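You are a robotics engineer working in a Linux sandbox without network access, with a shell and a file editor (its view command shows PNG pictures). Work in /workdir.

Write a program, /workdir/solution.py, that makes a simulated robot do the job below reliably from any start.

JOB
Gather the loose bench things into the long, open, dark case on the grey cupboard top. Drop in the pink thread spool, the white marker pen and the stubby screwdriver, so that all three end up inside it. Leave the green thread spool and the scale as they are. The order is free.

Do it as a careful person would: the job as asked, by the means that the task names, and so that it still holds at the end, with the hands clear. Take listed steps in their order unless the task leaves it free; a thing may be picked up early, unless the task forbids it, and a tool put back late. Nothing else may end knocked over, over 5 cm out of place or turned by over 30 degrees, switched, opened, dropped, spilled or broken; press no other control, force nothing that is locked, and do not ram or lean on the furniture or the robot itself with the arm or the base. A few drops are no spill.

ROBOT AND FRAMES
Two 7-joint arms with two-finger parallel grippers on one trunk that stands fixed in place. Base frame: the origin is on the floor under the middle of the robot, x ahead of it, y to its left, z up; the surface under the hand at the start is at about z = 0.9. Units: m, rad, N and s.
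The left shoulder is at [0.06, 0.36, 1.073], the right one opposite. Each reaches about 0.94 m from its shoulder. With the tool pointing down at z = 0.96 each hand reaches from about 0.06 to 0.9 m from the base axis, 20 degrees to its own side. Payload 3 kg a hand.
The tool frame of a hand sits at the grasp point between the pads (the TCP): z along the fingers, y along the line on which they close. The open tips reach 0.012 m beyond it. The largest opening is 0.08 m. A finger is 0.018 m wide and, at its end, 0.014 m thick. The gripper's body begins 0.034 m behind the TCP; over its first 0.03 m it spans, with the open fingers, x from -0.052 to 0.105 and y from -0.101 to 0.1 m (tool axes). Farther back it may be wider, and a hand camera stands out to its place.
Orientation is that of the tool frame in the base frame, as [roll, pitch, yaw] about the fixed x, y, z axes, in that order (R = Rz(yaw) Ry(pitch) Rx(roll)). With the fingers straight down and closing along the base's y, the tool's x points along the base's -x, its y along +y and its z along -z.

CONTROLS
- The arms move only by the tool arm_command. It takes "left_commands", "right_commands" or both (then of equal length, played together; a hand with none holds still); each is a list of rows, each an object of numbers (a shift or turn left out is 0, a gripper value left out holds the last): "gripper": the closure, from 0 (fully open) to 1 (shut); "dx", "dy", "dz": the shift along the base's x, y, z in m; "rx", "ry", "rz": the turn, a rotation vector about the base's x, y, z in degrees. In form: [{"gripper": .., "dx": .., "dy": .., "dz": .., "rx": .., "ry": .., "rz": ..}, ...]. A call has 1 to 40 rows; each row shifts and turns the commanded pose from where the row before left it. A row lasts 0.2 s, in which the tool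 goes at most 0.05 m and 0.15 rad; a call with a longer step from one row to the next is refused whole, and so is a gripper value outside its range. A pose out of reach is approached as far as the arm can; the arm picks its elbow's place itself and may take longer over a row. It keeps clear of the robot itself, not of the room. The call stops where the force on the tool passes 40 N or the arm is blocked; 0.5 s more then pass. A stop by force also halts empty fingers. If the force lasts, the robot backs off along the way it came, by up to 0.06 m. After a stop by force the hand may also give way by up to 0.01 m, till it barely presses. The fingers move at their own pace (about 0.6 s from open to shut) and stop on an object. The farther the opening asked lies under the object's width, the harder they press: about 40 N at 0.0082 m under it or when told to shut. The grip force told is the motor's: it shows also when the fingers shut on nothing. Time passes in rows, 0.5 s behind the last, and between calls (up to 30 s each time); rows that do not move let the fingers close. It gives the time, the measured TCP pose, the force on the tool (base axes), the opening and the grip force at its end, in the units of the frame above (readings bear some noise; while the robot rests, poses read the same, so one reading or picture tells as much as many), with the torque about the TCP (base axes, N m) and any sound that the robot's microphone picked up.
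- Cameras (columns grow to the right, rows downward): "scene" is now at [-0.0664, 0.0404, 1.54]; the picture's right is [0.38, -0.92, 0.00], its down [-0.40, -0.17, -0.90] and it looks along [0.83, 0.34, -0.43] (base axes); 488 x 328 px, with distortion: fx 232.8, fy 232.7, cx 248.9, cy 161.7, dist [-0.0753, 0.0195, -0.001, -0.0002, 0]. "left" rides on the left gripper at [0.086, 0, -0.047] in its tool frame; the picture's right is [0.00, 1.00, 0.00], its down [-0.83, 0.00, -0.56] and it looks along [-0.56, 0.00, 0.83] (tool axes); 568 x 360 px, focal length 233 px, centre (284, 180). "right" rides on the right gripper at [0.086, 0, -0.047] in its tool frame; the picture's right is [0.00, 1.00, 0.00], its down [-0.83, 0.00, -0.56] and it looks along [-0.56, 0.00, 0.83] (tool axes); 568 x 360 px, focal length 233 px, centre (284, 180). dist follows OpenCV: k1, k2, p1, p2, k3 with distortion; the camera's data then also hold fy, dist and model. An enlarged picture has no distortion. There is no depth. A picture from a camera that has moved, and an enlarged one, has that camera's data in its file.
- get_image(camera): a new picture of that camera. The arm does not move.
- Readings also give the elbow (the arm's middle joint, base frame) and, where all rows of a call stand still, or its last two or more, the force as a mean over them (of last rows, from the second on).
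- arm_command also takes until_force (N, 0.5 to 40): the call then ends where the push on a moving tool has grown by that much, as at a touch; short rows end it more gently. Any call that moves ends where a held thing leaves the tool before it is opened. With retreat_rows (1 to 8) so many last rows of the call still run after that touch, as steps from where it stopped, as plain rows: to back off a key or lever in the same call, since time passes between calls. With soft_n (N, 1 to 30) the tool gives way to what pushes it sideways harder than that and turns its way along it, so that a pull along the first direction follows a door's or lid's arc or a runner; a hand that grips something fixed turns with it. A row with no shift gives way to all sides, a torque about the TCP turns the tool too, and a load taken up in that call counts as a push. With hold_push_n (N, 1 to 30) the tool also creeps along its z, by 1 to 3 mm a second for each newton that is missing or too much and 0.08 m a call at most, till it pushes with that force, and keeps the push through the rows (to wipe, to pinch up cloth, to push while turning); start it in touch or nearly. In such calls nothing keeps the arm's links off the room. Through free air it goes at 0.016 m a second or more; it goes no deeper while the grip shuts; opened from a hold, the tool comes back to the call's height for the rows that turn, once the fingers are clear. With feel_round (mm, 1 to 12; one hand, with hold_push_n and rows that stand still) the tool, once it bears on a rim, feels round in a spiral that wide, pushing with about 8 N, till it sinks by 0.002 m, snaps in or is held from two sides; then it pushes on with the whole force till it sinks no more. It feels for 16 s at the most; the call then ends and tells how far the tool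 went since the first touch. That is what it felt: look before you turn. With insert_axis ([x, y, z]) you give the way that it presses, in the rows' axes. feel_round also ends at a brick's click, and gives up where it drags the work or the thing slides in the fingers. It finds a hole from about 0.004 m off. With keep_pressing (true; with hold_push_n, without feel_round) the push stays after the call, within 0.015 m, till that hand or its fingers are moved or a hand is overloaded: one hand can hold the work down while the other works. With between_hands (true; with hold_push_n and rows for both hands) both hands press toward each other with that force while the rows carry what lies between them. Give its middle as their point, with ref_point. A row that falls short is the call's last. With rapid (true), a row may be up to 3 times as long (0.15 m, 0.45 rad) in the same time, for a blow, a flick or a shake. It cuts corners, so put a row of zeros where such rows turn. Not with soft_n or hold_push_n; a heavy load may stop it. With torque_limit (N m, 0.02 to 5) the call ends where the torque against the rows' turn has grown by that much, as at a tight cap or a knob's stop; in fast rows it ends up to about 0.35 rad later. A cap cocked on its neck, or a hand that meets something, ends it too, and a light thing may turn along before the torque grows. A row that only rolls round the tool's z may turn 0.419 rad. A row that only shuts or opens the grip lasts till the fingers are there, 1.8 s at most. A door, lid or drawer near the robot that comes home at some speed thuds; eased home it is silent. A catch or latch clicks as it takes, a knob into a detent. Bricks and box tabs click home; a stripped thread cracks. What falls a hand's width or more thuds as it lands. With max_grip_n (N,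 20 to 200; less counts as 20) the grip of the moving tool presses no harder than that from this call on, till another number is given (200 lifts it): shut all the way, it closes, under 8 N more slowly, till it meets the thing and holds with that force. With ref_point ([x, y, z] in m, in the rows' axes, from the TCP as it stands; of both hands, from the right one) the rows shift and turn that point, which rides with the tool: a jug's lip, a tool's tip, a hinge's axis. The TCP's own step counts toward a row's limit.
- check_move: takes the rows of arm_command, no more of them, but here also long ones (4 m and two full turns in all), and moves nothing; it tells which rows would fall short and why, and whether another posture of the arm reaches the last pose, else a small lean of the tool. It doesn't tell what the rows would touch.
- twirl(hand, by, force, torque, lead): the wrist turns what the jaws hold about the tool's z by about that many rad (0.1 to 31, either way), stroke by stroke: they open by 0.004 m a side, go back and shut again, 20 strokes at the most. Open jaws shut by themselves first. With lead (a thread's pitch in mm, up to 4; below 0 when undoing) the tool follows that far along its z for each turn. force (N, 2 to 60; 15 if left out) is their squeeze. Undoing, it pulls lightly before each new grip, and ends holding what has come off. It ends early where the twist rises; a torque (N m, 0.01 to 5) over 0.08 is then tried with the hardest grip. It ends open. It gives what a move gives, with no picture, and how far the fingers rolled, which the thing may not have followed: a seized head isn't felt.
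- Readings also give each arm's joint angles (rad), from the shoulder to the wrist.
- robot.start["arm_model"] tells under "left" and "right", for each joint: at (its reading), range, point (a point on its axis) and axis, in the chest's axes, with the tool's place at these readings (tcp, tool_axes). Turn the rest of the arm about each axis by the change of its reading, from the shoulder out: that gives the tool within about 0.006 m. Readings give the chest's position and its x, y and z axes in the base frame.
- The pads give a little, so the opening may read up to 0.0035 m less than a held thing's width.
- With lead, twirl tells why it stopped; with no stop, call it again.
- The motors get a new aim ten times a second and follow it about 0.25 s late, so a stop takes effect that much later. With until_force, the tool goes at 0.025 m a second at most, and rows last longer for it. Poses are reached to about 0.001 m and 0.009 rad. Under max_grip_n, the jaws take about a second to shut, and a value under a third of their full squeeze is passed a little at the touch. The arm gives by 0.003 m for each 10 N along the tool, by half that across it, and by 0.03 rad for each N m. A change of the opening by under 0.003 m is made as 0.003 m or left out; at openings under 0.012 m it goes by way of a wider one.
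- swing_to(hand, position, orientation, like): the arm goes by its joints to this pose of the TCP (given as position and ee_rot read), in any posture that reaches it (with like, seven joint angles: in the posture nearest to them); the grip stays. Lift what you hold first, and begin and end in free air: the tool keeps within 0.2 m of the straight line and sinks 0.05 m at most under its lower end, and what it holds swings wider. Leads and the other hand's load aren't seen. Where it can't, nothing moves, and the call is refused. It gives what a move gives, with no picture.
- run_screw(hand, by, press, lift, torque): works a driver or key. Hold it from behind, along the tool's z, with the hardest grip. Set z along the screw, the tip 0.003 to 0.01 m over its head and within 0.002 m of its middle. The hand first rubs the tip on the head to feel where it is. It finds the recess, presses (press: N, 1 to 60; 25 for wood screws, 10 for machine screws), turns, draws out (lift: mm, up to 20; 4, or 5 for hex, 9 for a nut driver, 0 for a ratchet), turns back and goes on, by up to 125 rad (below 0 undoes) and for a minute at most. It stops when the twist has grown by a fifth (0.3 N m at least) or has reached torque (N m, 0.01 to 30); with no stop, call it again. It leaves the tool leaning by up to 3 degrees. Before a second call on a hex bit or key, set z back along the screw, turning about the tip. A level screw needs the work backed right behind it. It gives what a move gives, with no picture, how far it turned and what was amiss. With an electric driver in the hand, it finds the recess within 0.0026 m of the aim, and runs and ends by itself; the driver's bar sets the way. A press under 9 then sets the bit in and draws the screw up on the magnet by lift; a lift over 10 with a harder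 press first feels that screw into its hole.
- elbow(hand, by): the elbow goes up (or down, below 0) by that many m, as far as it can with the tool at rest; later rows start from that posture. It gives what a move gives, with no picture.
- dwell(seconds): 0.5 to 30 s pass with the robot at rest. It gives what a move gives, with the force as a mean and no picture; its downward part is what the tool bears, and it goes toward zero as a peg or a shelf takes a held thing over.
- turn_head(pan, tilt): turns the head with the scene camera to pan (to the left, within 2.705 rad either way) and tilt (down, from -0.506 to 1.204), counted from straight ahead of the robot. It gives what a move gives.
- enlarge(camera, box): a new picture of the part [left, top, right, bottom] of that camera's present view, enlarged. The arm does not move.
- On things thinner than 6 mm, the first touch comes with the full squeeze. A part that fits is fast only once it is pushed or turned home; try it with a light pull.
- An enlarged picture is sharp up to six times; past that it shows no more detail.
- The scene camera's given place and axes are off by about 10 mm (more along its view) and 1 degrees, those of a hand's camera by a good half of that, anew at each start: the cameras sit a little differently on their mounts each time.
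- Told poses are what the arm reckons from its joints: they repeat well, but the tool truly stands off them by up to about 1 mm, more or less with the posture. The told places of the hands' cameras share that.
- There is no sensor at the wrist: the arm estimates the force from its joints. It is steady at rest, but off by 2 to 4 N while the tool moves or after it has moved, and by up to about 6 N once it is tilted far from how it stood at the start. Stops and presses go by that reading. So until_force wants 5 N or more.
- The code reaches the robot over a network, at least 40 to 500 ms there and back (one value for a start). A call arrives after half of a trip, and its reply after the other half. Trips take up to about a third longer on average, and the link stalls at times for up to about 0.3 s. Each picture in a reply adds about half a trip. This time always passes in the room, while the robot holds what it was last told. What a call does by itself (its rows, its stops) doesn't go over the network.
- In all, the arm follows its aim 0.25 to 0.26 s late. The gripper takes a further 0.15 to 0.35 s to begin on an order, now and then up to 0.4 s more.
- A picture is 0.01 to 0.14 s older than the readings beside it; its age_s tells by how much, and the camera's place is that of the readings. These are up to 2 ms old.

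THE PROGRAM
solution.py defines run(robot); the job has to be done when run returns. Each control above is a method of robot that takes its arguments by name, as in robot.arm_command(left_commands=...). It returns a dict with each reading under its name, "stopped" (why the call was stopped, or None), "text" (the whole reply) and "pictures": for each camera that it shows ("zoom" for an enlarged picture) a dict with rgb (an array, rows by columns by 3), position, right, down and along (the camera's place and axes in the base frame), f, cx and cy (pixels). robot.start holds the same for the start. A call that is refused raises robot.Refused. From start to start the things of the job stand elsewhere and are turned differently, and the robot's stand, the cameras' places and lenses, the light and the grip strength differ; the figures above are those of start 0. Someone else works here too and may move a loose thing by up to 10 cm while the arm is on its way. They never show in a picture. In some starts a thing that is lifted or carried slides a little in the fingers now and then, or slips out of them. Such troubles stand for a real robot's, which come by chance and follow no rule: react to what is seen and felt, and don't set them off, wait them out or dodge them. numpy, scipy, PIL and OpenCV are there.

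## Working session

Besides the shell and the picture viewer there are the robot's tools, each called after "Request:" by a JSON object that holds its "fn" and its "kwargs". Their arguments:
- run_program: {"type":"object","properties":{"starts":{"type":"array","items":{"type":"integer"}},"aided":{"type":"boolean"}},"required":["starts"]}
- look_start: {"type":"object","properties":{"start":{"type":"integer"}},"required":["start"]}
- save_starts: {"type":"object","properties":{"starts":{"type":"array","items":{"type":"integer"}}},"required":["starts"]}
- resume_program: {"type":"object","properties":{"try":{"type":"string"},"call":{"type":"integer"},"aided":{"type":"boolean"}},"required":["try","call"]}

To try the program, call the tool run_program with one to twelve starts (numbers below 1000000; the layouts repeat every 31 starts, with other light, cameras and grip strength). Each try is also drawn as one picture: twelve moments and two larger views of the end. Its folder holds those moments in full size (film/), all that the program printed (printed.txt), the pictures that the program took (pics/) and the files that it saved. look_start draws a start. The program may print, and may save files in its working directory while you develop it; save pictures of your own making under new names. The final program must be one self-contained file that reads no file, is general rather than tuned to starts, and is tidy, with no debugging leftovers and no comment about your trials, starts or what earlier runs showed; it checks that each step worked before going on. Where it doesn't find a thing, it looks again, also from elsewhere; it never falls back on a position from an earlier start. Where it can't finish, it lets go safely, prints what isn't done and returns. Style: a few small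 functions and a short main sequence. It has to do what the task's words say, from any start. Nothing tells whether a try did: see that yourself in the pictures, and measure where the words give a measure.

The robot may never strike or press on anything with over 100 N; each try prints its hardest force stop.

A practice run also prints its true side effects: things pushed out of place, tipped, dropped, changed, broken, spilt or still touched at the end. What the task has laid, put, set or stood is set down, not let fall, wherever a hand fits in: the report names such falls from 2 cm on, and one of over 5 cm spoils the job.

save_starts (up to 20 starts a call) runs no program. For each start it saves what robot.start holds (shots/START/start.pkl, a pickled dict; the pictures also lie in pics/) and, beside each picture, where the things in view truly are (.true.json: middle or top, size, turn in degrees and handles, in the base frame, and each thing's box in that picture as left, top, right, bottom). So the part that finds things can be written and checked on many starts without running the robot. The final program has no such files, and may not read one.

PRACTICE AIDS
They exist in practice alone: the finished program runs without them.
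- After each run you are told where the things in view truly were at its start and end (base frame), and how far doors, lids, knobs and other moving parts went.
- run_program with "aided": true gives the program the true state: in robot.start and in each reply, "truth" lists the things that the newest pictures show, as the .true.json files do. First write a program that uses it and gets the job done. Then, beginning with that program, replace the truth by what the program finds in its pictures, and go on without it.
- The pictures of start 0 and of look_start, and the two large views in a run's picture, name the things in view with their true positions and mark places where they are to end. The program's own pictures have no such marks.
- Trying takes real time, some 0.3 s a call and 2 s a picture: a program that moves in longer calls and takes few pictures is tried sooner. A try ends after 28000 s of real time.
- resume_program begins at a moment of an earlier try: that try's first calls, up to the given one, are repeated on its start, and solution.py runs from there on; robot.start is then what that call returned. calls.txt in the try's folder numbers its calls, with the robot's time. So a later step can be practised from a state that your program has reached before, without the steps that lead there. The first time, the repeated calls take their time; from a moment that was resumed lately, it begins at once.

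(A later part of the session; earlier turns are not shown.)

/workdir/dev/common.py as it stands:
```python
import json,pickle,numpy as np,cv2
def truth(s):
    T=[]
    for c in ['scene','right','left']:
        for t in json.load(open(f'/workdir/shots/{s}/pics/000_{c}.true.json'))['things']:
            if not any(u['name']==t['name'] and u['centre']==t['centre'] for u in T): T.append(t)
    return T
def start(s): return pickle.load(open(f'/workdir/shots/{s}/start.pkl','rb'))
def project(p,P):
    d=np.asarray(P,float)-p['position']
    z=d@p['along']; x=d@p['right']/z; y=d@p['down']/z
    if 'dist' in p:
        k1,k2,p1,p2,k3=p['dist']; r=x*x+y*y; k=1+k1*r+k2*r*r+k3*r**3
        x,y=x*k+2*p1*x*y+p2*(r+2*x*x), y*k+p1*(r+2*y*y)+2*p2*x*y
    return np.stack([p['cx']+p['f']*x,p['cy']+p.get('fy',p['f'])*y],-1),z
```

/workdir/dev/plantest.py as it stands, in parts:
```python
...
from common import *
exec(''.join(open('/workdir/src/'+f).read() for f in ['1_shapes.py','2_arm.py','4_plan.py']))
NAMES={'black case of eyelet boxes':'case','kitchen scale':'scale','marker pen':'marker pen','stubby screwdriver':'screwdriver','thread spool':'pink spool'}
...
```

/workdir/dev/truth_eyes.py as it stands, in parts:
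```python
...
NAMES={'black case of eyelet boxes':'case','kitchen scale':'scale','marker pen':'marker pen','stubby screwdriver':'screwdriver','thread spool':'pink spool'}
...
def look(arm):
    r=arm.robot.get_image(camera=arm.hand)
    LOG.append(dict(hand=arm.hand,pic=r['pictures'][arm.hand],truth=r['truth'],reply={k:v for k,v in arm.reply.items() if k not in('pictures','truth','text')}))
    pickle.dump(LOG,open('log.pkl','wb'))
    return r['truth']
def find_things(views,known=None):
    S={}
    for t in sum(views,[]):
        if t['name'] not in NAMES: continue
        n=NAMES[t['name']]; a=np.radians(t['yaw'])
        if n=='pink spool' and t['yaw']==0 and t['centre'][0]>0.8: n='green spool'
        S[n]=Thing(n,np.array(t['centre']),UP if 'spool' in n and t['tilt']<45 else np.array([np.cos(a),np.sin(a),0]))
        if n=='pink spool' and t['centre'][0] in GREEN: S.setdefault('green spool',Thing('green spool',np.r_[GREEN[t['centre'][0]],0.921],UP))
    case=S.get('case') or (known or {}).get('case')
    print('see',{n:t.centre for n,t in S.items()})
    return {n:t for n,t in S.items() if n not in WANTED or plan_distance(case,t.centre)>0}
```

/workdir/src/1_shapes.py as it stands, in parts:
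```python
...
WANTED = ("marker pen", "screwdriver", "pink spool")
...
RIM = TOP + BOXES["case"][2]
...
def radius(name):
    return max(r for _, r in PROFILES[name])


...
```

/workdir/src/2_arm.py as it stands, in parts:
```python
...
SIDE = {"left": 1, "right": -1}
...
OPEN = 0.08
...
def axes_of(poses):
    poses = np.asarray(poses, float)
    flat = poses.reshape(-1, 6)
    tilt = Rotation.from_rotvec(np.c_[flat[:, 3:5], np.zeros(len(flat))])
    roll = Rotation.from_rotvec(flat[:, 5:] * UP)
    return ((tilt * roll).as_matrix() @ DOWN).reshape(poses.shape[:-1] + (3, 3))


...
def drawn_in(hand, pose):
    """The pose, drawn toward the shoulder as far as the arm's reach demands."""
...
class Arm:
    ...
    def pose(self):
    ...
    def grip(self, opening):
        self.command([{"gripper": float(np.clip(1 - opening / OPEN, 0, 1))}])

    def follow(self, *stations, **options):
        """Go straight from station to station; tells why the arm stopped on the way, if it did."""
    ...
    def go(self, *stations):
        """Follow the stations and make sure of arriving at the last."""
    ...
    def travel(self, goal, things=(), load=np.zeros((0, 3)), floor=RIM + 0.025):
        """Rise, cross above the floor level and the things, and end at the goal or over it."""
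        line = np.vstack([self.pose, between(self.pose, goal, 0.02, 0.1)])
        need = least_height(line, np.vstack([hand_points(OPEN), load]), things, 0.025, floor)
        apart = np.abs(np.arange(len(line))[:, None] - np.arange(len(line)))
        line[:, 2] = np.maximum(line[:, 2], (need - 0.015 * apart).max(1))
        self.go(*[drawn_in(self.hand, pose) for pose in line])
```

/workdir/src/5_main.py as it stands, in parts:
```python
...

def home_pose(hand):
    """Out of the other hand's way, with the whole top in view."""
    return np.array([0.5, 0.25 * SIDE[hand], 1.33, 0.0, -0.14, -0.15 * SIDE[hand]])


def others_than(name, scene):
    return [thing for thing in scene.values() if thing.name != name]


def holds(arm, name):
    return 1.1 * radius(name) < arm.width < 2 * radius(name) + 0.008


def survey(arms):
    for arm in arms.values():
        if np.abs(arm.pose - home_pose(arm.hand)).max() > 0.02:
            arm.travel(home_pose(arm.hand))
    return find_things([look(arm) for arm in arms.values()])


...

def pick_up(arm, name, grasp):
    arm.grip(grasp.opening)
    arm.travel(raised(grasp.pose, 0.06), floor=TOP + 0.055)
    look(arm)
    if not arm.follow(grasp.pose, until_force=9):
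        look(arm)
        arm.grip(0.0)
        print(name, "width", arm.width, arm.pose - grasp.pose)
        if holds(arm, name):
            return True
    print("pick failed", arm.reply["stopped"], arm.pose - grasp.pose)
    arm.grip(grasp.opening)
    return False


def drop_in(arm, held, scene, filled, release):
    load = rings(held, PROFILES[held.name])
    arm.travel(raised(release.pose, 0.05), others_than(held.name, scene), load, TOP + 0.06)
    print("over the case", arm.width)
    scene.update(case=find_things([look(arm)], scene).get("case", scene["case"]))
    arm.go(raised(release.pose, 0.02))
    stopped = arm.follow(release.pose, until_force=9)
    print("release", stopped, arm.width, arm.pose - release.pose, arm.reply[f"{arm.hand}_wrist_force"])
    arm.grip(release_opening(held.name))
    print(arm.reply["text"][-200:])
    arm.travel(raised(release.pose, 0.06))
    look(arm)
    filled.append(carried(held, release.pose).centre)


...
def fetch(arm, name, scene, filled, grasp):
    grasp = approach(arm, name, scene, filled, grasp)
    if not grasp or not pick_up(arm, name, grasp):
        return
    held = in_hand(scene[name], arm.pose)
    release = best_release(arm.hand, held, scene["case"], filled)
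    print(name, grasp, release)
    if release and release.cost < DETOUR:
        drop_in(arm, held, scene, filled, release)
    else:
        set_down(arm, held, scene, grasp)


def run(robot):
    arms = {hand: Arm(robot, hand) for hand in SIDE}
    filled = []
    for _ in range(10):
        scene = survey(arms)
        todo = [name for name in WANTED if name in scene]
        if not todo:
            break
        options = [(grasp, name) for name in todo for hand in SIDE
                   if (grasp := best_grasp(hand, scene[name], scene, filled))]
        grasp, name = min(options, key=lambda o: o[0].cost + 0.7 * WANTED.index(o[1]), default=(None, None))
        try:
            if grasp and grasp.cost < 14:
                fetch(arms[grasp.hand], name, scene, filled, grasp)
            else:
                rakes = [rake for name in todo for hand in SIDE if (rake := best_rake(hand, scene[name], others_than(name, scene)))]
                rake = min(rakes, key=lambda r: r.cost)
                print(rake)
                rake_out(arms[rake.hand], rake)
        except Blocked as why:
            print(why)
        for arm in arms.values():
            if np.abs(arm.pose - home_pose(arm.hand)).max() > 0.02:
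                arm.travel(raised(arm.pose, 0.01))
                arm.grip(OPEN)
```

View /workdir/runs/005_start4/film.png

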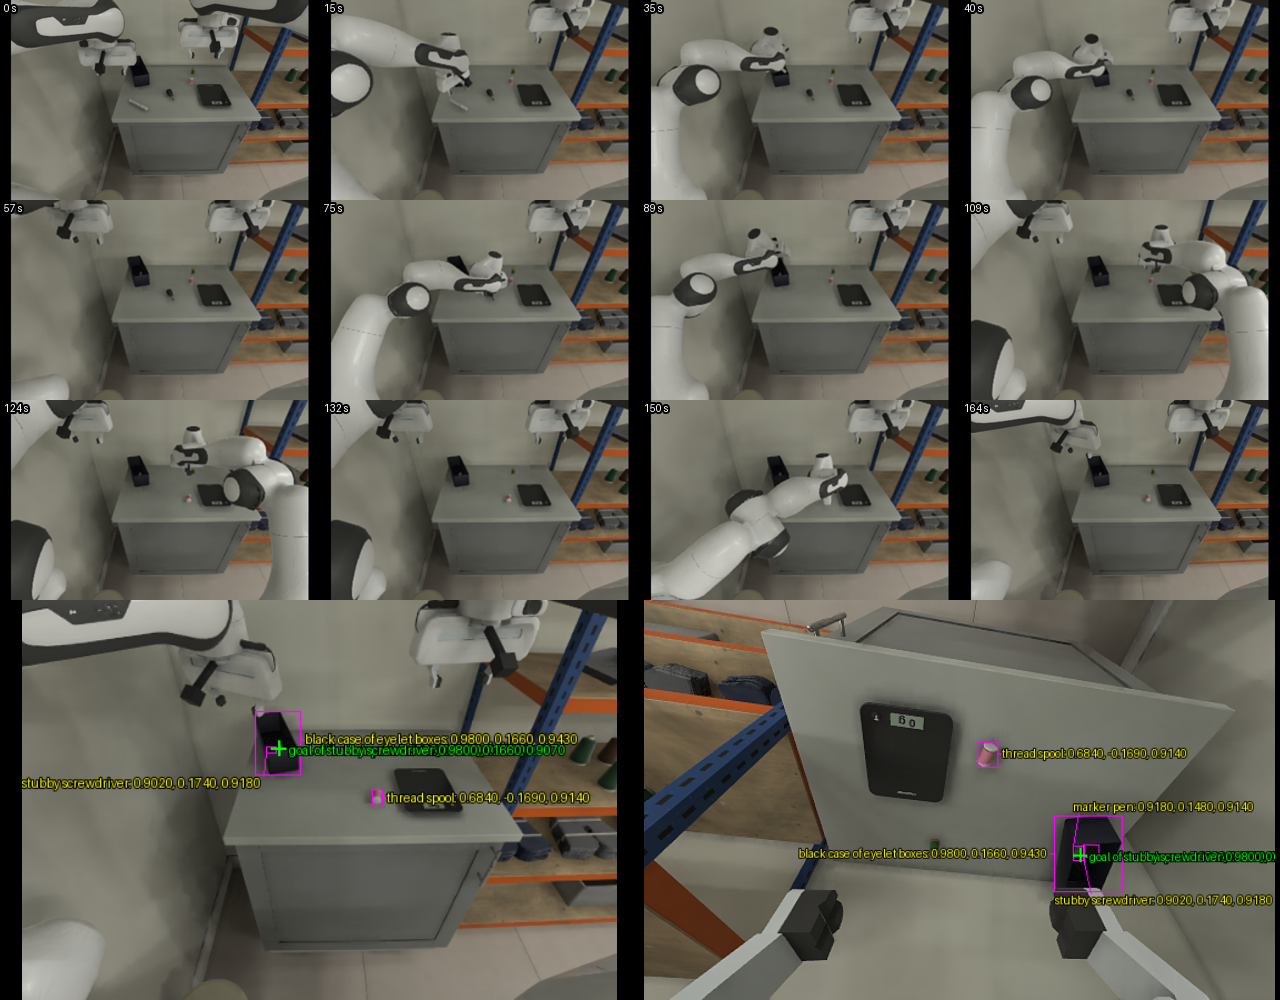

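```bash
cd /workdir/runs; head -9 005_start0/printed.txt | cut -c1-260; grep -c "pick failed" 005_start*/printed.txt; python3 - <<'E'
import pickle,numpy as np,cv2
L=pickle.load(open(f'005_start0/log.pkl','rb'))
ims=[]
for i in (0,1,2,4,10,11,14,16,17,18,23,25):
    l=L[i]; im=l['pic']['rgb'][:,:,::-1].copy(); cv2.putText(im,f"{i} {l['hand']}",(5,20),0,0.6,(0,255,255),1); ims.append(im)
cv2.imwrite('../dev/a.png',np.vstack([np.hstack(ims[i:i+3]) for i in range(0,12,3)]))
E
```

```text
see {'pink spool': array([0.608, 0.   , 0.921]), 'case': array([0.942, 0.127, 0.943]), 'marker pen': array([0.684, 0.297, 0.909]), 'screwdriver': array([0.769, 0.044, 0.916])}
see {'pink spool': array([0.608, 0.   , 0.921]), 'case': array([0.942, 0.127, 0.943]), 'marker pen': array([0.684, 0.297, 0.909]), 'screwdriver': array([0.769, 0.044, 0.916])}
marker pen width 0.0 [ 0.    -0.     0.     0.002 -0.002 -0.001]
pick failed None [ 0.    -0.     0.     0.002 -0.002 -0.001]
see {'pink spool': array([0.608, 0.   , 0.921]), 'case': array([0.942, 0.127, 0.943]), 'marker pen': array([0.589, 0.294, 0.909]), 'screwdriver': array([0.769, 0.044, 0.916])}
see {'pink spool': array([0.608, 0.   , 0.921]), 'case': array([0.942, 0.127, 0.943]), 'marker pen': array([0.589, 0.294, 0.909]), 'screwdriver': array([0.769, 0.044, 0.916])}
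marker pen width 0.0158 [-0.     0.001  0.    -0.002 -0.004  0.003]
marker pen Grasp(cost=np.float64(3.7398600838175415), hand='left', pose=array([ 0.589,  0.294,  0.914, -0.   ,  0.   , -0.611]), opening=0.052) Release(cost=np.float64(3.710281051995543), pose=array([ 0.907,  0.178,  1.004, -0.125, -0.472, -1.178]))
over the case 0.0158
005_start0/printed.txt:1
005_start1/printed.txt:1
005_start19/printed.txt:1
005_start4/printed.txt:1
```

View /workdir/dev/a.png

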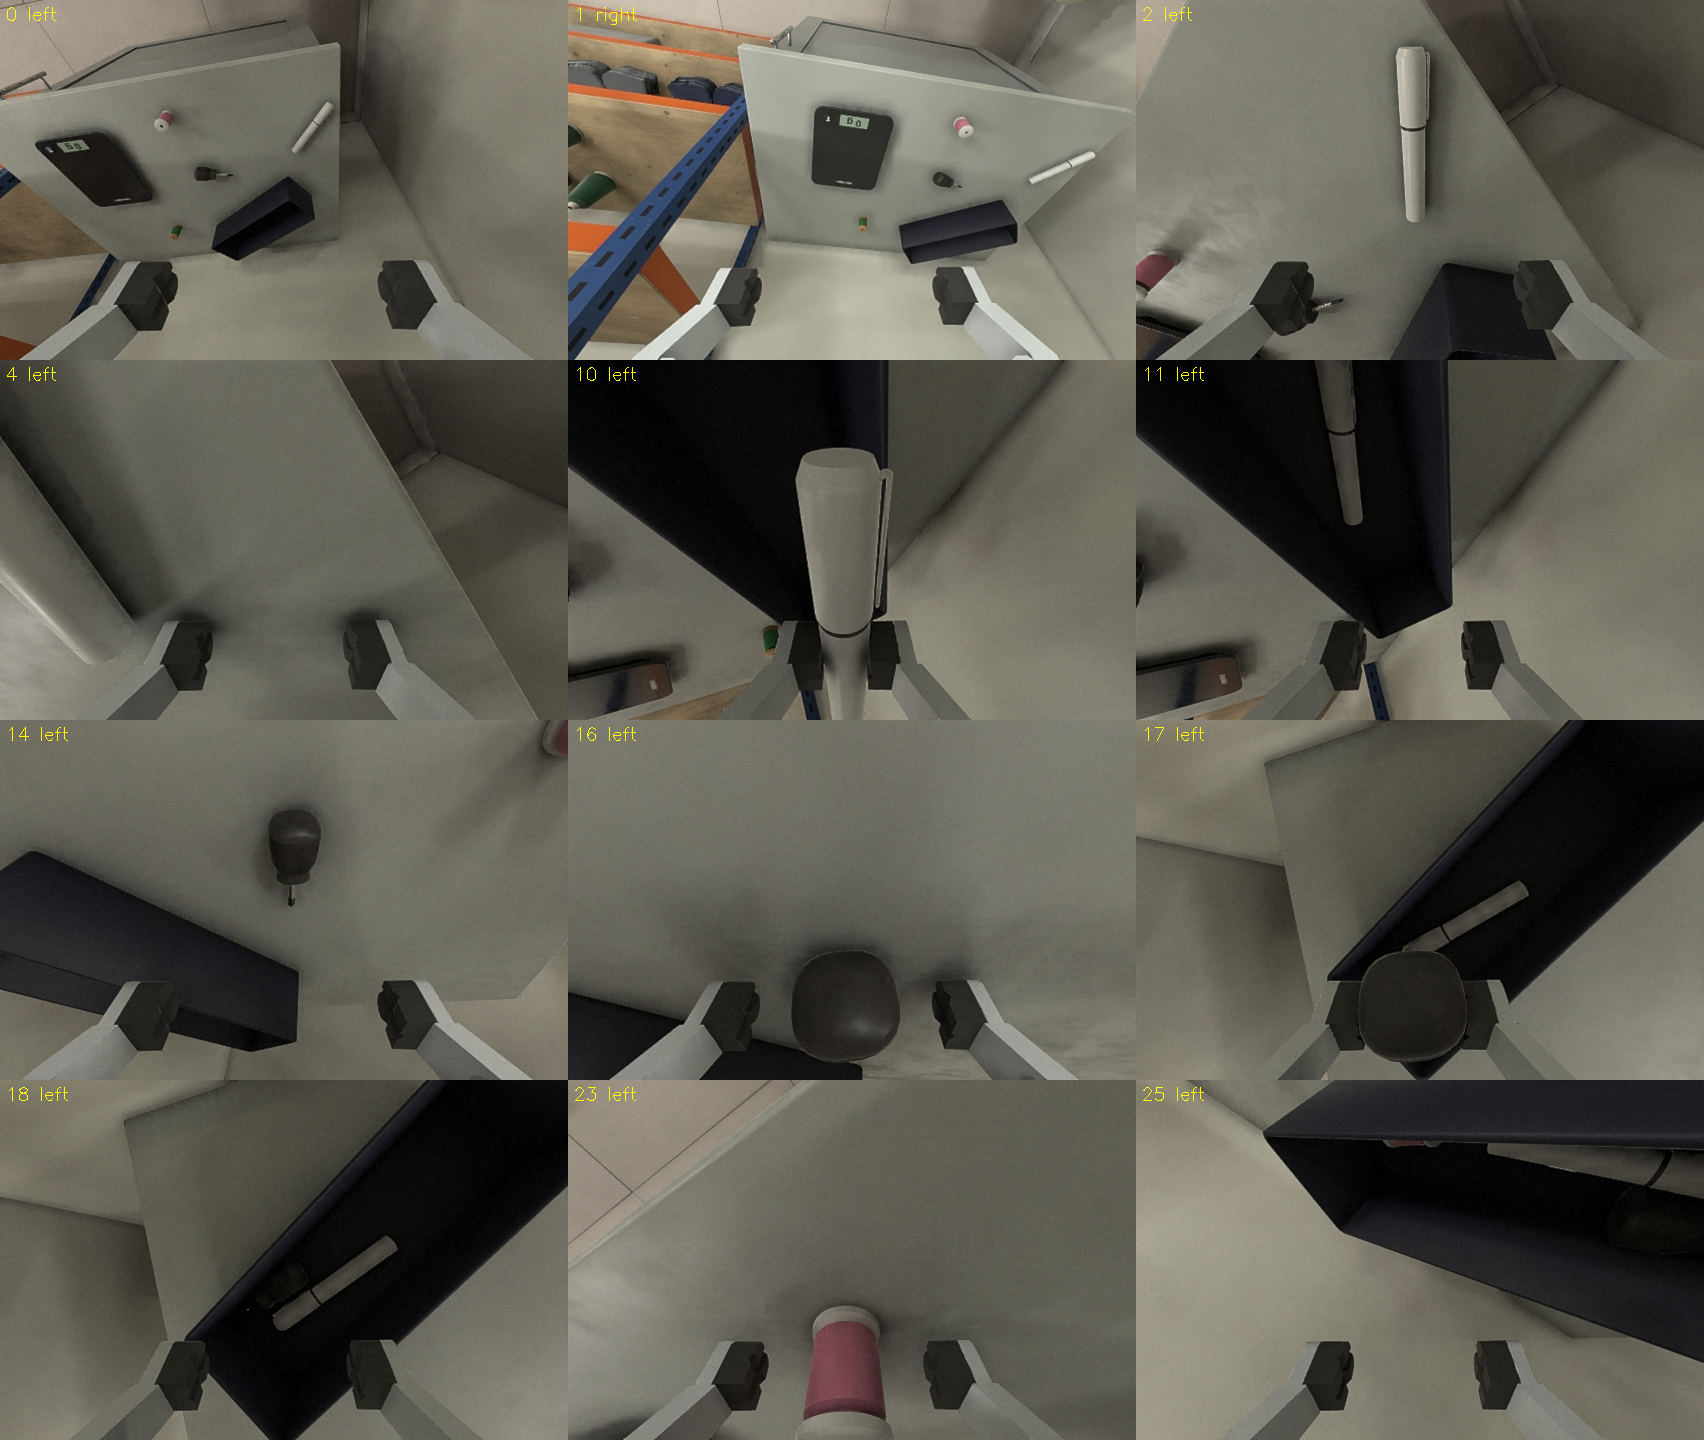

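```bash
cd /workdir/runs; python3 - <<'E'
import pickle,numpy as np
for s in (0,1,19,4):
  last={}; prev=None
  for i,l in enumerate(pickle.load(open(f'005_start{s}/log.pkl','rb'))):
    h=l['hand']; r=l['reply']
    for t in l['truth']:
        k=t['name']+str(t.get('yaw')==0 and 'spool' in t['name'])
        c=np.array(t['centre'])
        if k in last and np.linalg.norm(c-last[k][0])>0.004 and r[h+'_width']>0.045 and last[k][0][0]<0.85: print(s,i,t['name'],last[k],'->',c,t.get('yaw'),t.get('tilt'),'tcp',prev,'->',r[h+'_position'])
        last[k]=(c,t.get('yaw'),i)
    prev=r[h+'_position']
E
```

```text
0 3 marker pen (array([0.684, 0.297, 0.909]), 140.0, 2) -> [0.589 0.294 0.909] 145.0 0 tcp [0.6843, 0.2974, 1.0241] -> [0.6843, 0.2971, 0.9739]
1 3 marker pen (array([0.544, 0.25 , 0.909]), -171.0, 2) -> [0.571 0.172 0.91 ] -170.0 121 tcp [0.5445, 0.2503, 1.0236] -> [0.5442, 0.25, 0.9739]
19 3 thread spool (array([ 0.556, -0.01 ,  0.921]), -19.0, 2) -> [ 0.576 -0.089  0.921] -18.0 0 tcp [0.5571, -0.0106, 1.023] -> [0.5557, -0.0104, 0.9834]
19 21 marker pen (array([0.784, 0.046, 0.909]), 85.0, 20) -> [0.735 0.048 0.908] 86.0 145 tcp [0.4998, -0.25, 1.3301] -> [0.4997, 0.2489, 1.3308]
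```

```bash
cd /workdir; python3 - <<'E'
import sys; sys.path.insert(0,'dev')
from common import *
t=[]
for s in range(0,24):
    d=start(s); p=d['pictures']['right' if s%2 else 'left']; im=p['rgb'][235:350,110:458,::-1].copy()
    cv2.putText(im,f"{s} f={p['f']}",(120,100),0,0.45,(0,255,255),1); t.append(im)
cv2.imwrite('dev/a.png',np.vstack([np.hstack(t[i:i+4]) for i in range(0,24,4)]))
E
```

```text
(no output)
```

View /workdir/dev/a.png

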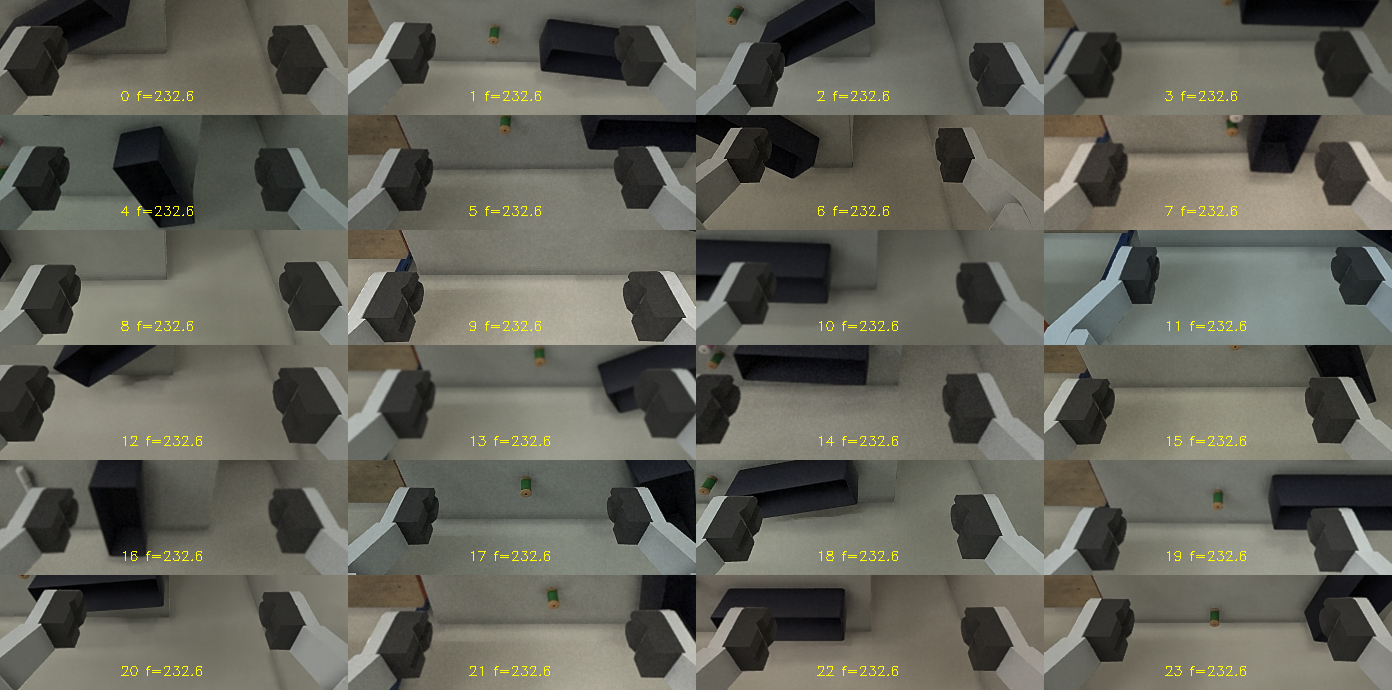

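```bash
cd /workdir/src; python3 - <<'E'
s=open('2_arm.py').read()
s=s.replace('''        self.go(*[drawn_in(self.hand, pose) for pose in line])
''','''        self.go(*[drawn_in(self.hand, pose) for pose in line])

    def withdraw(self):
        """Rise, and swing back to the home pose with the elbow upright and the fingers open."""
        home = np.array([0.48, 0.25 * SIDE[self.hand], 1.33, 0.03 * -SIDE[self.hand], -0.21, -0.15 * SIDE[self.hand]])
        if np.abs(self.pose - home).max() > 0.02:
            if self.pose[2] < 1.15:
                self.travel(self.pose, floor=RIM + 0.1)
            try:
                self.reply = self.robot.swing_to(hand=self.hand, position=home[:3].tolist(), like=UPRIGHT,
                                                 orientation=Rotation.from_matrix(axes_of(home)).as_euler("xyz").tolist())
            except self.robot.Refused as e:
                print("swing refused", e)
                self.travel(home)
        if self.width < OPEN - 0.002:
            self.grip(OPEN)
''')
s=s.replace('''ROOM = ''','''UPRIGHT = [0.25, -0.4, 0.0, 1.85, 0.0, 1.5, 0.1]   # joint angles of the home posture
ROOM = ''')
open('2_arm.py','w').write(s)
s=open('5_main.py').read()
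a=s.index('def home_pose'); b=s.index('def others_than')
s=s[:a]+s[b:]
s=s.replace('''        if np.abs(arm.pose - home_pose(arm.hand)).max() > 0.02:
            arm.travel(home_pose(arm.hand))
    return''','''        arm.withdraw()
    return''')
s=s[:s.index('        for arm in arms.values():\n            if np.abs')]
s=s.replace("return 1.1 * radius(name) <","return 0.9 * radius(name) <")
s=s.replace('''    look(arm)
    if not arm.follow(grasp.pose, until_force=9):''','''    now = find_things([look(arm)], scene).get(name)
    if not now or np.linalg.norm(now.centre - scene[name].centre) > 0.01:
        return False
    if not arm.follow(grasp.pose, until_force=9):''').replace("def pick_up(arm, name, grasp)","def pick_up(arm, name, scene, grasp)").replace("pick_up(arm, name, grasp)","pick_up(arm, name, scene, grasp)")
s=s.replace('''    print(arm.reply["text"][-200:])\n''','')
s=s.replace("range(10)","range(7)")
open('5_main.py','w').write(s)
s=open('../dev/truth_eyes.py').read()
s=s.replace("    print('see',{n:t.centre for n,t in S.items()})\n","")
s=s.replace("    return r['truth']","""    p=arm.pose
    for t in r['truth']:
        if 0.005<arm.width<0.04 and np.linalg.norm(np.array(t['centre'])-p[:3])<0.06 and t['name'] in NAMES and NAMES[t['name']] in WANTED: print('   in hand',t['name'],(np.array(t['centre'])-p[:3])@axes_of(p))
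    return r['truth']""")
open('../dev/truth_eyes.py','w').write(s)
s=open('5_main.py').read()
s=s.replace('''        print(name, "width", arm.width, arm.pose - grasp.pose)\n''','').replace('''    print(name, grasp, release)\n''','''    print(name, arm.hand, grasp.pose, release and release.pose, 'held', held.centre, arm.width)\n''')
open('5_main.py','w').write(s)
E
cd ..; cat src/1_shapes.py src/2_arm.py dev/truth_eyes.py src/4_plan.py src/5_main.py > solution.py
```

```text
(no output)
```

Request:
{"fn": "run_program", "kwargs": {"starts": [7,17,27,16,8,11,14,20], "aided": true}}

```text
start 7: the program ran to its end; ended at 136 s after 75 calls; force stops 0; side effects: none; picture: runs/006_start7/film.png
truly, at the start (base frame, m): thread spool middle [0.907, -0.193, 0.921], turned 90.0 degrees; black case of eyelet boxes middle [0.893, -0.095, 0.943], turned 175.0 degrees; marker pen middle [0.595, -0.045, 0.909], turned -84.0 degrees; stubby screwdriver middle [0.712, 0.251, 0.916], turned 50.0 degrees; kitchen scale tare button middle [0.584, -0.335, 0.919], slid to -0.0 (shut 0.0, open 0.002); kitchen scale middle [0.67, -0.28, 0.909], turned -90.0 degrees
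truly, at the end (base frame, m): thread spool middle [0.956, -0.096, 0.918], turned 54.0 degrees; black case of eyelet boxes middle [0.893, -0.094, 0.943], turned 175.0 degrees; marker pen middle [0.836, -0.108, 0.913], turned -17.0 degrees; stubby screwdriver middle [0.825, -0.087, 0.921], turned -150.0 degrees; kitchen scale tare button middle [0.584, -0.335, 0.919], slid to -0.0 (shut 0.0, open 0.002)
truly, parts that move: kitchen scale tare button slides from 0 (shut) to 2 (open) mm: -0 at the start, -0 to -0 on the way, -0 at the end; packing cupboard door turns from 0 (shut) to 108 (open) degrees: 0 at the start, 0 to 0 on the way, 0 at the end
marker pen right [0.525 0.006 0.914 0.    0.    1.623] [ 0.832 -0.09   0.988 -0.075 -0.341  2.88 ] held [-0.    -0.     0.004] 0.0156
over the case 0.0156
   in hand marker pen [0.    0.001 0.004]
release None 0.0156 [-0.    -0.    -0.001  0.001  0.009  0.006] [-0.2, 1.7, 0.3]
screwdriver right [ 0.695  0.231  0.917  0.481 -0.404  4.014] [ 0.796 -0.084  1.012  0.466 -0.146  0.916] held [0.022 0.    0.017] 0.035
over the case 0.0346
   in hand stubby screwdriver [0.021 0.001 0.017]
release None 0.0346 [-0.     0.    -0.     0.003 -0.001 -0.003] [0.5, 2.8, 0.1]
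pink spool right [ 0.904 -0.198  0.941  0.605 -0.349  0.698] [ 0.891 -0.088  0.982  0.04  -0.61   1.571] held [ 0.007 -0.003  0.019] 0.0262
over the case 0.0262
   in hand thread spool [ 0.007 -0.005  0.019]
release None 0.0262 [ 0.     0.    -0.    -0.009  0.    -0.005] [0.0, 2.2, -0.9]

start 17: the program crashed; ended at 69 s after 34 calls; force stops 0; side effects: none; picture: runs/006_start17/film.png
truly, at the start (base frame, m): thread spool middle [0.737, -0.04, 0.921], turned 92.0 degrees; black case of eyelet boxes middle [0.935, 0.13, 0.943], turned 24.0 degrees; marker pen middle [0.663, -0.161, 0.909], turned 7.0 degrees; stubby screwdriver middle [0.577, -0.077, 0.916], turned 99.0 degrees; kitchen scale tare button middle [0.584, -0.335, 0.919], slid to -0.0 (shut 0.0, open 0.002); kitchen scale middle [0.67, -0.28, 0.909], turned -90.0 degrees
truly, at the end (base frame, m): thread spool middle [0.737, -0.04, 0.921], turned 92.0 degrees; black case of eyelet boxes middle [0.935, 0.13, 0.943], turned 24.0 degrees; stubby screwdriver middle [0.525, -0.165, 0.909], turned 103.0 degrees; kitchen scale middle [0.67, -0.28, 0.909], turned -90.0 degrees; kitchen scale tare button middle [0.584, -0.335, 0.919], slid to -0.0 (shut 0.0, open 0.002); thread spool middle [0.912, -0.2, 0.921], turned 0.0 degrees
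truly, parts that move: kitchen scale tare button slides from 0 (shut) to 2 (open) mm: -0 at the start, -0 to -0 on the way, -0 at the end; packing cupboard door turns from 0 (shut) to 108 (open) degrees: 0 at the start, 0 to 0 on the way, 0 at the end
   in hand marker pen [-0.019  0.     0.003]
marker pen left [ 0.681 -0.159  0.916  0.026 -0.208 -3.019] [ 0.894  0.11   1.002 -0.155 -0.591 -3.011] held [-0.019  0.     0.004] 0.0191
over the case 0.0191
   in hand marker pen [-0.019  0.     0.004]
release None 0.0191 [-0.    -0.     0.    -0.004  0.002 -0.002] [2.4, -0.3, 1.6]
Traceback (most recent call last):
  File "solution.py", line 618, in run
    scene = survey(arms)
  File "solution.py", line 538, in survey
    arm.withdraw()
    ~~~~~~~~~~~~^^
  File "solution.py", line 276, in withdraw
    self.travel(self.pose, floor=RIM + 0.1)
    ~~~~~~~~~~~^^^^^^^^^^^^^^^^^^^^^^^^^^^^
  File "solution.py", line 269, in travel
    self.go(*[drawn_in(self.hand, pose) for pose in line])
    ~~~~~~~^^^^^^^^^^^^^^^^^^^^^^^^^^^^^^^^^^^^^^^^^^^^^^^
  File "solution.py", line 261, in go
    raise Blocked(f"the {self.hand} arm fell short: {stopped or 'out of reach'}")
<run_path>.Blocked: the left arm fell short: out of reach

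start 27: the program crashed; ended at 86 s after 44 calls; force stops 0; side effects: none; picture: runs/006_start27/film.png
truly, at the start (base frame, m): thread spool middle [0.599, 0.083, 0.921], turned 107.0 degrees; black case of eyelet boxes middle [0.818, 0.185, 0.943], turned 72.0 degrees; marker pen middle [0.67, 0.09, 0.909], turned 99.0 degrees; stubby screwdriver middle [0.547, -0.061, 0.916], turned -65.0 degrees; kitchen scale middle [0.67, -0.28, 0.909], turned -90.0 degrees; kitchen scale tare button middle [0.584, -0.335, 0.919], slid to -0.0 (shut 0.0, open 0.002); thread spool middle [0.81, -0.2, 0.921], turned 0.0 degrees
truly, at the end (base frame, m): black case of eyelet boxes middle [0.818, 0.185, 0.943], turned 72.0 degrees; marker pen middle [0.67, 0.09, 0.909], turned 99.0 degrees; stubby screwdriver middle [0.828, 0.207, 0.916], turned 90.0 degrees; kitchen scale tare button middle [0.584, -0.335, 0.919], slid to -0.0 (shut 0.0, open 0.002)
truly, parts that move: kitchen scale tare button slides from 0 (shut) to 2 (open) mm: -0 at the start, -0 to -0 on the way, -0 at the end; packing cupboard door turns from 0 (shut) to 108 (open) degrees: 0 at the start, 0 to 0 on the way, 0 at the end
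pink spool left [ 0.599  0.083  0.924  0.     0.    -0.524] [ 0.812  0.187  0.971  0.117 -0.13  -0.262] held [ 0.    -0.     0.003] 0.0162
over the case 0.0162
   in hand thread spool [ 0.    -0.001  0.003]
release None 0.0162 [-0.     0.001  0.    -0.005 -0.    -0.001] [0.4, 2.1, -0.6]
screwdriver left [ 0.536 -0.037  0.916 -0.316 -0.148 -1.134] [ 0.794  0.105  1.006  0.179 -0.584 -2.618] held [-0.024 -0.     0.01 ] 0.0351
over the case 0.0351
   in hand stubby screwdriver [-0.026  0.001  0.009]
release None 0.0351 [-0.     0.001 -0.001 -0.002  0.002 -0.   ] [1.0, 1.4, -0.7]
Traceback (most recent call last):
  File "solution.py", line 630, in run
    rake = min(rakes, key=lambda r: r.cost)
ValueError: min() iterable argument is empty

start 16: the program ran to its end; ended at 135 s after 66 calls; force stops 0; side effects: none; picture: runs/006_start16/film.png
truly, at the start (base frame, m): thread spool middle [0.658, 0.0, 0.921], turned -38.0 degrees; black case of eyelet boxes middle [0.923, 0.125, 0.943], turned 0.0 degrees; marker pen middle [0.871, -0.119, 0.909], turned 179.0 degrees; stubby screwdriver middle [0.626, 0.164, 0.916], turned 58.0 degrees; kitchen scale tare button middle [0.584, -0.285, 0.919], slid to -0.0 (shut 0.0, open 0.002); kitchen scale middle [0.67, -0.23, 0.909], turned -90.0 degrees
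truly, at the end (base frame, m): thread spool middle [0.865, 0.104, 0.918], turned 135.0 degrees; black case of eyelet boxes middle [0.923, 0.125, 0.943], turned -1.0 degrees; marker pen middle [0.886, 0.094, 0.928], turned -6.0 degrees; stubby screwdriver middle [0.885, 0.132, 0.92], turned 173.0 degrees; kitchen scale tare button middle [0.584, -0.285, 0.919], slid to -0.0 (shut 0.0, open 0.002)
truly, parts that move: kitchen scale tare button slides from 0 (shut) to 2 (open) mm: -0 at the start, -0 to -0 on the way, -0 at the end; packing cupboard door turns from 0 (shut) to 108 (open) degrees: 0 at the start, 0 to 0 on the way, 0 at the end
pink spool left [ 0.658  0.     0.924  0.     0.    -0.524] [ 0.838  0.125  0.983 -0.248 -0.246 -1.047] held [0.    0.    0.003] 0.0162
over the case 0.0161
   in hand thread spool [ 0.    -0.     0.003]
release None 0.0161 [ 0.001 -0.001  0.    -0.006 -0.003 -0.001] [-1.7, 0.2, 1.6]
screwdriver left [ 0.612  0.142  0.916  0.     0.    -2.129] [ 0.918  0.131  1.011 -0.016 -0.733  0.   ] held [0.026 0.    0.   ] 0.0349
over the case 0.0341
   in hand stubby screwdriver [ 0.026  0.    -0.001]
release None 0.0341 [ 0.     0.001 -0.001  0.002 -0.     0.004] [-1.3, 0.2, 0.8]
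marker pen right [ 0.868 -0.119  0.916 -0.006 -0.349  3.124] [ 0.821  0.114  1.016  0.226 -0.825  0.131] held [ 0.    -0.001  0.008] 0.0158
over the case 0.0158
   in hand marker pen [-0.001 -0.001  0.009]
release None 0.0158 [ 0.     0.     0.    -0.003  0.001 -0.001] [0.7, -2.3, 0.3]

start 8: the program ran to its end; ended at 142 s after 78 calls; force stops 0; side effects: none; picture: runs/006_start8/film.png
truly, at the start (base frame, m): thread spool middle [0.718, 0.019, 0.921], turned -167.0 degrees; black case of eyelet boxes middle [0.85, -0.124, 0.943], turned 178.0 degrees; marker pen middle [0.708, 0.127, 0.909], turned -82.0 degrees; stubby screwdriver middle [0.766, 0.27, 0.916], turned -72.0 degrees; kitchen scale middle [0.67, -0.28, 0.909], turned -90.0 degrees; kitchen scale tare button middle [0.584, -0.335, 0.919], slid to -0.0 (shut 0.0, open 0.002); thread spool middle [0.86, -0.241, 0.921], turned 0.0 degrees
truly, at the end (base frame, m): thread spool middle [0.774, -0.123, 0.925], turned -37.0 degrees; black case of eyelet boxes middle [0.85, -0.124, 0.943], turned 178.0 degrees; marker pen middle [0.895, -0.129, 0.912], turned -7.0 degrees; stubby screwdriver middle [0.885, -0.145, 0.917], turned 10.0 degrees; kitchen scale tare button middle [0.584, -0.335, 0.919], slid to -0.0 (shut 0.0, open 0.002)
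truly, parts that move: kitchen scale tare button slides from 0 (shut) to 2 (open) mm: -0 at the start, -0 to -0 on the way, -0 at the end
pink spool right [ 0.718  0.019  0.924  0.     0.    -1.047] [ 0.777 -0.127  0.969  0.     0.     1.178] held [-0.    -0.     0.003] 0.0158
over the case 0.0158
   in hand thread spool [-0.     0.     0.003]
release None 0.0158 [ 0.    -0.     0.    -0.002 -0.001  0.003] [-0.1, -1.5, 1.3]
marker pen right [0.714 0.086 0.916 0.207 0.029 1.71 ] [ 0.886 -0.127  1.033 -0.141 -0.594  3.142] held [-0.039 -0.     0.015] 0.0191
over the case 0.0191
   in hand marker pen [-0.04   0.     0.014]
release None 0.0191 [-0.    -0.    -0.001 -0.     0.003 -0.003] [1.2, -0.5, 1.4]
screwdriver left [ 0.758  0.295  0.916 -0.332 -0.108 -1.257] [ 0.768 -0.123  1.007 -0.436 -0.428 -3.796] held [-0.025  0.     0.009] 0.0353
the left arm fell short: stopped in row 5 (left hand): the held thing left the tool; the commanded pose is now the measured one
screwdriver left [ 0.754  0.293  0.917 -0.574 -0.256  1.99 ] [ 0.75  -0.122  1.014 -0.429 -0.233 -0.916] held [ 0.021 -0.     0.017] 0.0353
over the case 0.0347
   in hand stubby screwdriver [ 0.02  -0.001  0.018]
release None 0.0347 [-0.    -0.001 -0.    -0.003 -0.004  0.   ] [-0.6, 0.1, 0.6]

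start 11: the program ran to its end; ended at 218 s after 94 calls; force stops 0; side effects: none; picture: runs/006_start11/film.png
truly, at the start (base frame, m): thread spool middle [0.834, -0.194, 0.921], turned 92.0 degrees; black case of eyelet boxes middle [0.921, 0.113, 0.943], turned -125.0 degrees; marker pen middle [0.642, 0.251, 0.909], turned -39.0 degrees; stubby screwdriver middle [0.609, -0.079, 0.916], turned 112.0 degrees; kitchen scale tare button middle [0.584, -0.335, 0.919], slid to -0.0 (shut 0.0, open 0.002); kitchen scale middle [0.67, -0.28, 0.909], turned -90.0 degrees
truly, at the end (base frame, m): black case of eyelet boxes middle [0.921, 0.114, 0.943], turned -125.0 degrees; marker pen middle [0.928, 0.054, 0.914], turned -125.0 degrees; stubby screwdriver middle [0.875, 0.066, 0.92], turned -110.0 degrees; kitchen scale tare button middle [0.584, -0.335, 0.919], slid to -0.0 (shut 0.0, open 0.002)
truly, parts that move: kitchen scale tare button slides from 0 (shut) to 2 (open) mm: -0 at the start, -0 to -0 on the way, -0 at the end; packing cupboard door turns from 0 (shut) to 108 (open) degrees: 0 at the start, 0 to 0 on the way, 0 at the end
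pick failed stopped in row 3 (left hand): the force on the tool changed by as much as was asked; the commanded pose now lies on the row's line, as far along as the tool got [ 0.    -0.     0.016  0.001  0.002  0.   ]
marker pen left [ 0.66   0.176  0.914  0.     0.    -0.803] [ 0.884  0.064  1.006 -0.021 -0.61  -2.487] held [-0.     0.     0.005] 0.0155
over the case 0.0155
   in hand marker pen [-0.003 -0.002  0.005]
release None 0.0155 [-0.    -0.    -0.001  0.003  0.005  0.002] [-1.2, 1.0, -0.7]
screwdriver right [ 0.619 -0.103  0.916  0.324  0.131 -1.187] [ 0.861  0.036  1.01   0.498 -0.538  0.524] held [ 0.024 -0.     0.009] 0.0349
the right arm fell short: stopped in row 4 (right hand): the held thing left the tool; the commanded pose is now the measured one
screwdriver right [ 0.623 -0.105  0.916  0.324  0.131 -1.187] [ 0.864  0.033  1.015  0.581 -0.628  0.916] held [0.025 0.001 0.009] 0.0353
over the case 0.0346
   in hand stubby screwdriver [0.026 0.001 0.009]
release None 0.0346 [ 0.    -0.     0.    -0.005  0.002 -0.001] [-0.5, -0.4, 0.5]
pink spool right [ 0.834 -0.194  0.924  0.036 -0.135  0.175] [ 0.853  0.027  1.005  0.294 -0.535  0.262] held [0.    0.    0.002] 0.0158
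over the case 0.0158
   in hand thread spool [0.001 0.001 0.008]
release None 0.0158 [-0.     0.     0.001 -0.004 -0.002 -0.   ] [-0.4, 1.7, 0.8]

start 14: the program ran to its end; ended at 136 s after 78 calls; force stops 0; side effects: none; picture: runs/006_start14/film.png
truly, at the start (base frame, m): thread spool middle [0.878, -0.195, 0.921], turned 120.0 degrees; black case of eyelet boxes middle [0.9, 0.059, 0.943], turned 85.0 degrees; marker pen middle [0.536, -0.094, 0.909], turned -128.0 degrees; stubby screwdriver middle [0.717, 0.2, 0.916], turned 93.0 degrees; kitchen scale tare button middle [0.584, -0.335, 0.919], slid to -0.0 (shut 0.0, open 0.002); kitchen scale middle [0.67, -0.28, 0.909], turned -90.0 degrees
truly, at the end (base frame, m): black case of eyelet boxes middle [0.903, 0.059, 0.943], turned 86.0 degrees; marker pen middle [0.942, 0.126, 0.913], turned -91.0 degrees; kitchen scale tare button middle [0.584, -0.335, 0.919], slid to -0.0 (shut 0.0, open 0.002)
truly, parts that move: kitchen scale tare button slides from 0 (shut) to 2 (open) mm: -0 at the start, -0 to -0 on the way, -0 at the end; packing cupboard door turns from 0 (shut) to 108 (open) degrees: 0 at the start, 0 to 0 on the way, 0 at the end
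pick failed None [-0.     0.    -0.001 -0.    -0.    -0.004]
marker pen left [ 0.594 -0.118  0.914  0.    -0.    -2.234] [ 0.903  0.119  1.01  -0.206 -0.575 -1.309] held [0.    0.    0.004] 0.0157
over the case 0.0157
   in hand marker pen [-0.     0.     0.003]
release None 0.0157 [-0.     0.    -0.001  0.009  0.005  0.005] [-0.8, 2.4, 1.5]
screwdriver left [ 0.718  0.174  0.916  0.349  0.018 -1.518] [ 0.901  0.026  1.014 -0.288 -0.805 -0.131] held [ 0.025 -0.     0.01 ] 0.0351
over the case 0.0351
   in hand stubby screwdriver [0.025 0.    0.009]
release None 0.0351 [-0.    -0.    -0.001 -0.006  0.005 -0.   ] [0.2, 4.1, 1.0]
pink spool right [ 0.878 -0.195  0.934  0.14  -0.242  0.698] [ 0.885 -0.048  1.003  0.131 -0.597  0.524] held [0.004 0.    0.013] 0.0267
over the case 0.0267
   in hand thread spool [0.004 0.002 0.012]
release None 0.0267 [-0.    -0.     0.     0.005 -0.002 -0.001] [0.1, 0.2, -0.3]

start 20: the program ran to its end; ended at 114 s after 64 calls; force stops 0; side effects: none; picture: runs/006_start20/film.png
truly, at the start (base frame, m): thread spool middle [0.557, -0.06, 0.921], turned 133.0 degrees; black case of eyelet boxes middle [0.938, 0.19, 0.943], turned 97.0 degrees; marker pen middle [0.695, 0.226, 0.909], turned 3.0 degrees; stubby screwdriver middle [0.597, 0.333, 0.916], turned -163.0 degrees; kitchen scale tare button middle [0.634, -0.285, 0.919], slid to -0.0 (shut 0.0, open 0.002); kitchen scale middle [0.72, -0.23, 0.909], turned -90.0 degrees; thread spool middle [0.91, -0.003, 0.921], turned 0.0 degrees
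truly, at the end (base frame, m): black case of eyelet boxes middle [0.939, 0.19, 0.943], turned 97.0 degrees; kitchen scale tare button middle [0.634, -0.285, 0.919], slid to -0.0 (shut 0.0, open 0.002)
truly, parts that move: kitchen scale tare button slides from 0 (shut) to 2 (open) mm: -0 at the start, -0 to -0 on the way, -0 at the end; packing cupboard door turns from 0 (shut) to 108 (open) degrees: 0 at the start, 0 to 0 on the way, 0 at the end
marker pen left [0.695 0.226 0.914 0.    0.    0.052] [ 0.928  0.25   1.01  -0.116 -0.6   -1.178] held [-0.     0.     0.005] 0.0156
over the case 0.0156
   in hand marker pen [ 0.    -0.001  0.004]
release None 0.0156 [ 0.    -0.    -0.001  0.007  0.009 -0.002] [-1.3, -1.4, -0.4]
screwdriver left [ 0.622  0.341  0.916 -0.102  0.334  0.297] [ 0.935  0.164  1.011 -0.139 -0.72  -0.654] held [ 0.024 -0.     0.009] 0.0352
over the case 0.0352
   in hand stubby screwdriver [0.024 0.    0.009]
release None 0.0352 [-0.    -0.    -0.     0.003  0.001 -0.   ] [-1.4, -0.3, -2.6]
pink spool left [ 0.557 -0.06   0.924  0.     0.    -0.698] [ 0.925  0.298  1.003 -0.116 -0.6   -0.524] held [ 0.    -0.     0.003] 0.0161
over the case 0.0161
   in hand thread spool [ 0.    -0.     0.003]
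release None 0.0161 [ 0.    -0.    -0.001  0.003  0.003 -0.001] [-1.7, -0.1, 0.1]
```

```bash
cd /workdir/runs; python3 - <<'E'
import pickle,numpy as np,cv2
L=pickle.load(open(f'006_start17/log.pkl','rb'))
for l in L:
    h=l['hand']; r=l['reply']
    print(h,r['time'],r[h+'_position'],r[h+'_elbow'],r[h+'_joint angles'],[(t['centre'],t['tilt']) for t in l['truth'] if 'screw' in t['name']])
E
head -3 006_start17/printed.txt; tail -8 006_start17/calls.txt
```

```text
left 1.7 [0.4802, 0.2498, 1.3295] [-0.0081, 0.37, 1.3922] [0.199, -0.468, 0.051, 1.936, -0.002, 1.461, 0.098] [([0.577, -0.077, 0.916], 0)]
right 2.8 [0.4796, -0.2501, 1.3302] [-0.007, -0.3749, 1.392] [0.239, -0.468, 0.019, 1.934, -0.014, 1.464, 0.108] [([0.577, -0.077, 0.916], 0)]
left 16.1 [0.6623, -0.1615, 1.0256] [0.2952, 0.167, 1.1919] [0.616, 0.949, 0.262, 0.763, -0.297, 1.386, 0.93] [([0.577, -0.077, 0.916], 0)]
left 24.3 [0.6818, -0.1587, 1.0242] [0.3062, 0.18, 1.1901] [0.494, 0.981, 0.534, 0.796, -0.625, 1.337, -2.117] [([0.577, -0.077, 0.916], 0)]
left 28.0 [0.682, -0.1581, 0.9756] [0.3162, 0.1891, 1.1831] [0.44, 1.011, 0.588, 0.894, -0.691, 1.251, -2.075] [([0.577, -0.077, 0.916], 0)]
left 31.2 [0.6808, -0.1587, 0.9162] [0.3231, 0.1919, 1.1698] [0.426, 1.051, 0.565, 0.981, -0.712, 1.126, -2.032] [([0.577, -0.077, 0.916], 0)]
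left 37.1 [0.8936, 0.1089, 1.0563] [0.3551, 0.3269, 1.2081] [-0.042, 0.925, 0.585, 1.033, -0.663, 0.712, -2.438] [([0.577, -0.077, 0.916], 0)]
left 42.3 [0.8939, 0.1095, 1.0616] [0.3559, 0.3289, 1.208] [-0.058, 0.932, 0.623, 1.019, -0.698, 0.738, -2.431] [([0.577, -0.077, 0.916], 0)]
left 49.5 [0.4794, 0.2501, 1.3302] [-0.0081, 0.374, 1.3919] [0.234, -0.469, 0.024, 1.937, -0.012, 1.461, 0.106] [([0.577, -0.077, 0.916], 0)]
right 2.8 [0.4796, -0.2501, 1.3302] [-0.007, -0.3749, 1.392] [0.239, -0.468, 0.019, 1.934, -0.014, 1.464, 0.108] [([0.577, -0.077, 0.916], 0)]
left 61.2 [0.5826, -0.1023, 1.0238] [0.273, 0.1811, 1.2439] [0.611, 0.775, 0.3, 1.028, -0.391, 1.667, -0.534] [([0.577, -0.077, 0.916], 0)]
left 64.5 [0.5808, -0.1027, 0.9771] [0.2769, 0.182, 1.2401] [0.6, 0.789, 0.297, 1.126, -0.394, 1.562, -0.504] [([0.536, -0.126, 0.918], 11)]
   in hand marker pen [-0.019  0.     0.003]
marker pen left [ 0.681 -0.159  0.916  0.026 -0.208 -3.019] [ 0.894  0.11   1.002 -0.155 -0.591 -3.011] held [-0.019  0.     0.004] 0.0191
over the case 0.0191
27 61.2 s arm_command
28 61.3 s get_image
29 63.2 s arm_command
30 64.5 s arm_command
31 64.6 s get_image
32 66.0 s arm_command
33 68.4 s arm_command
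34 69.2 s arm_command
```

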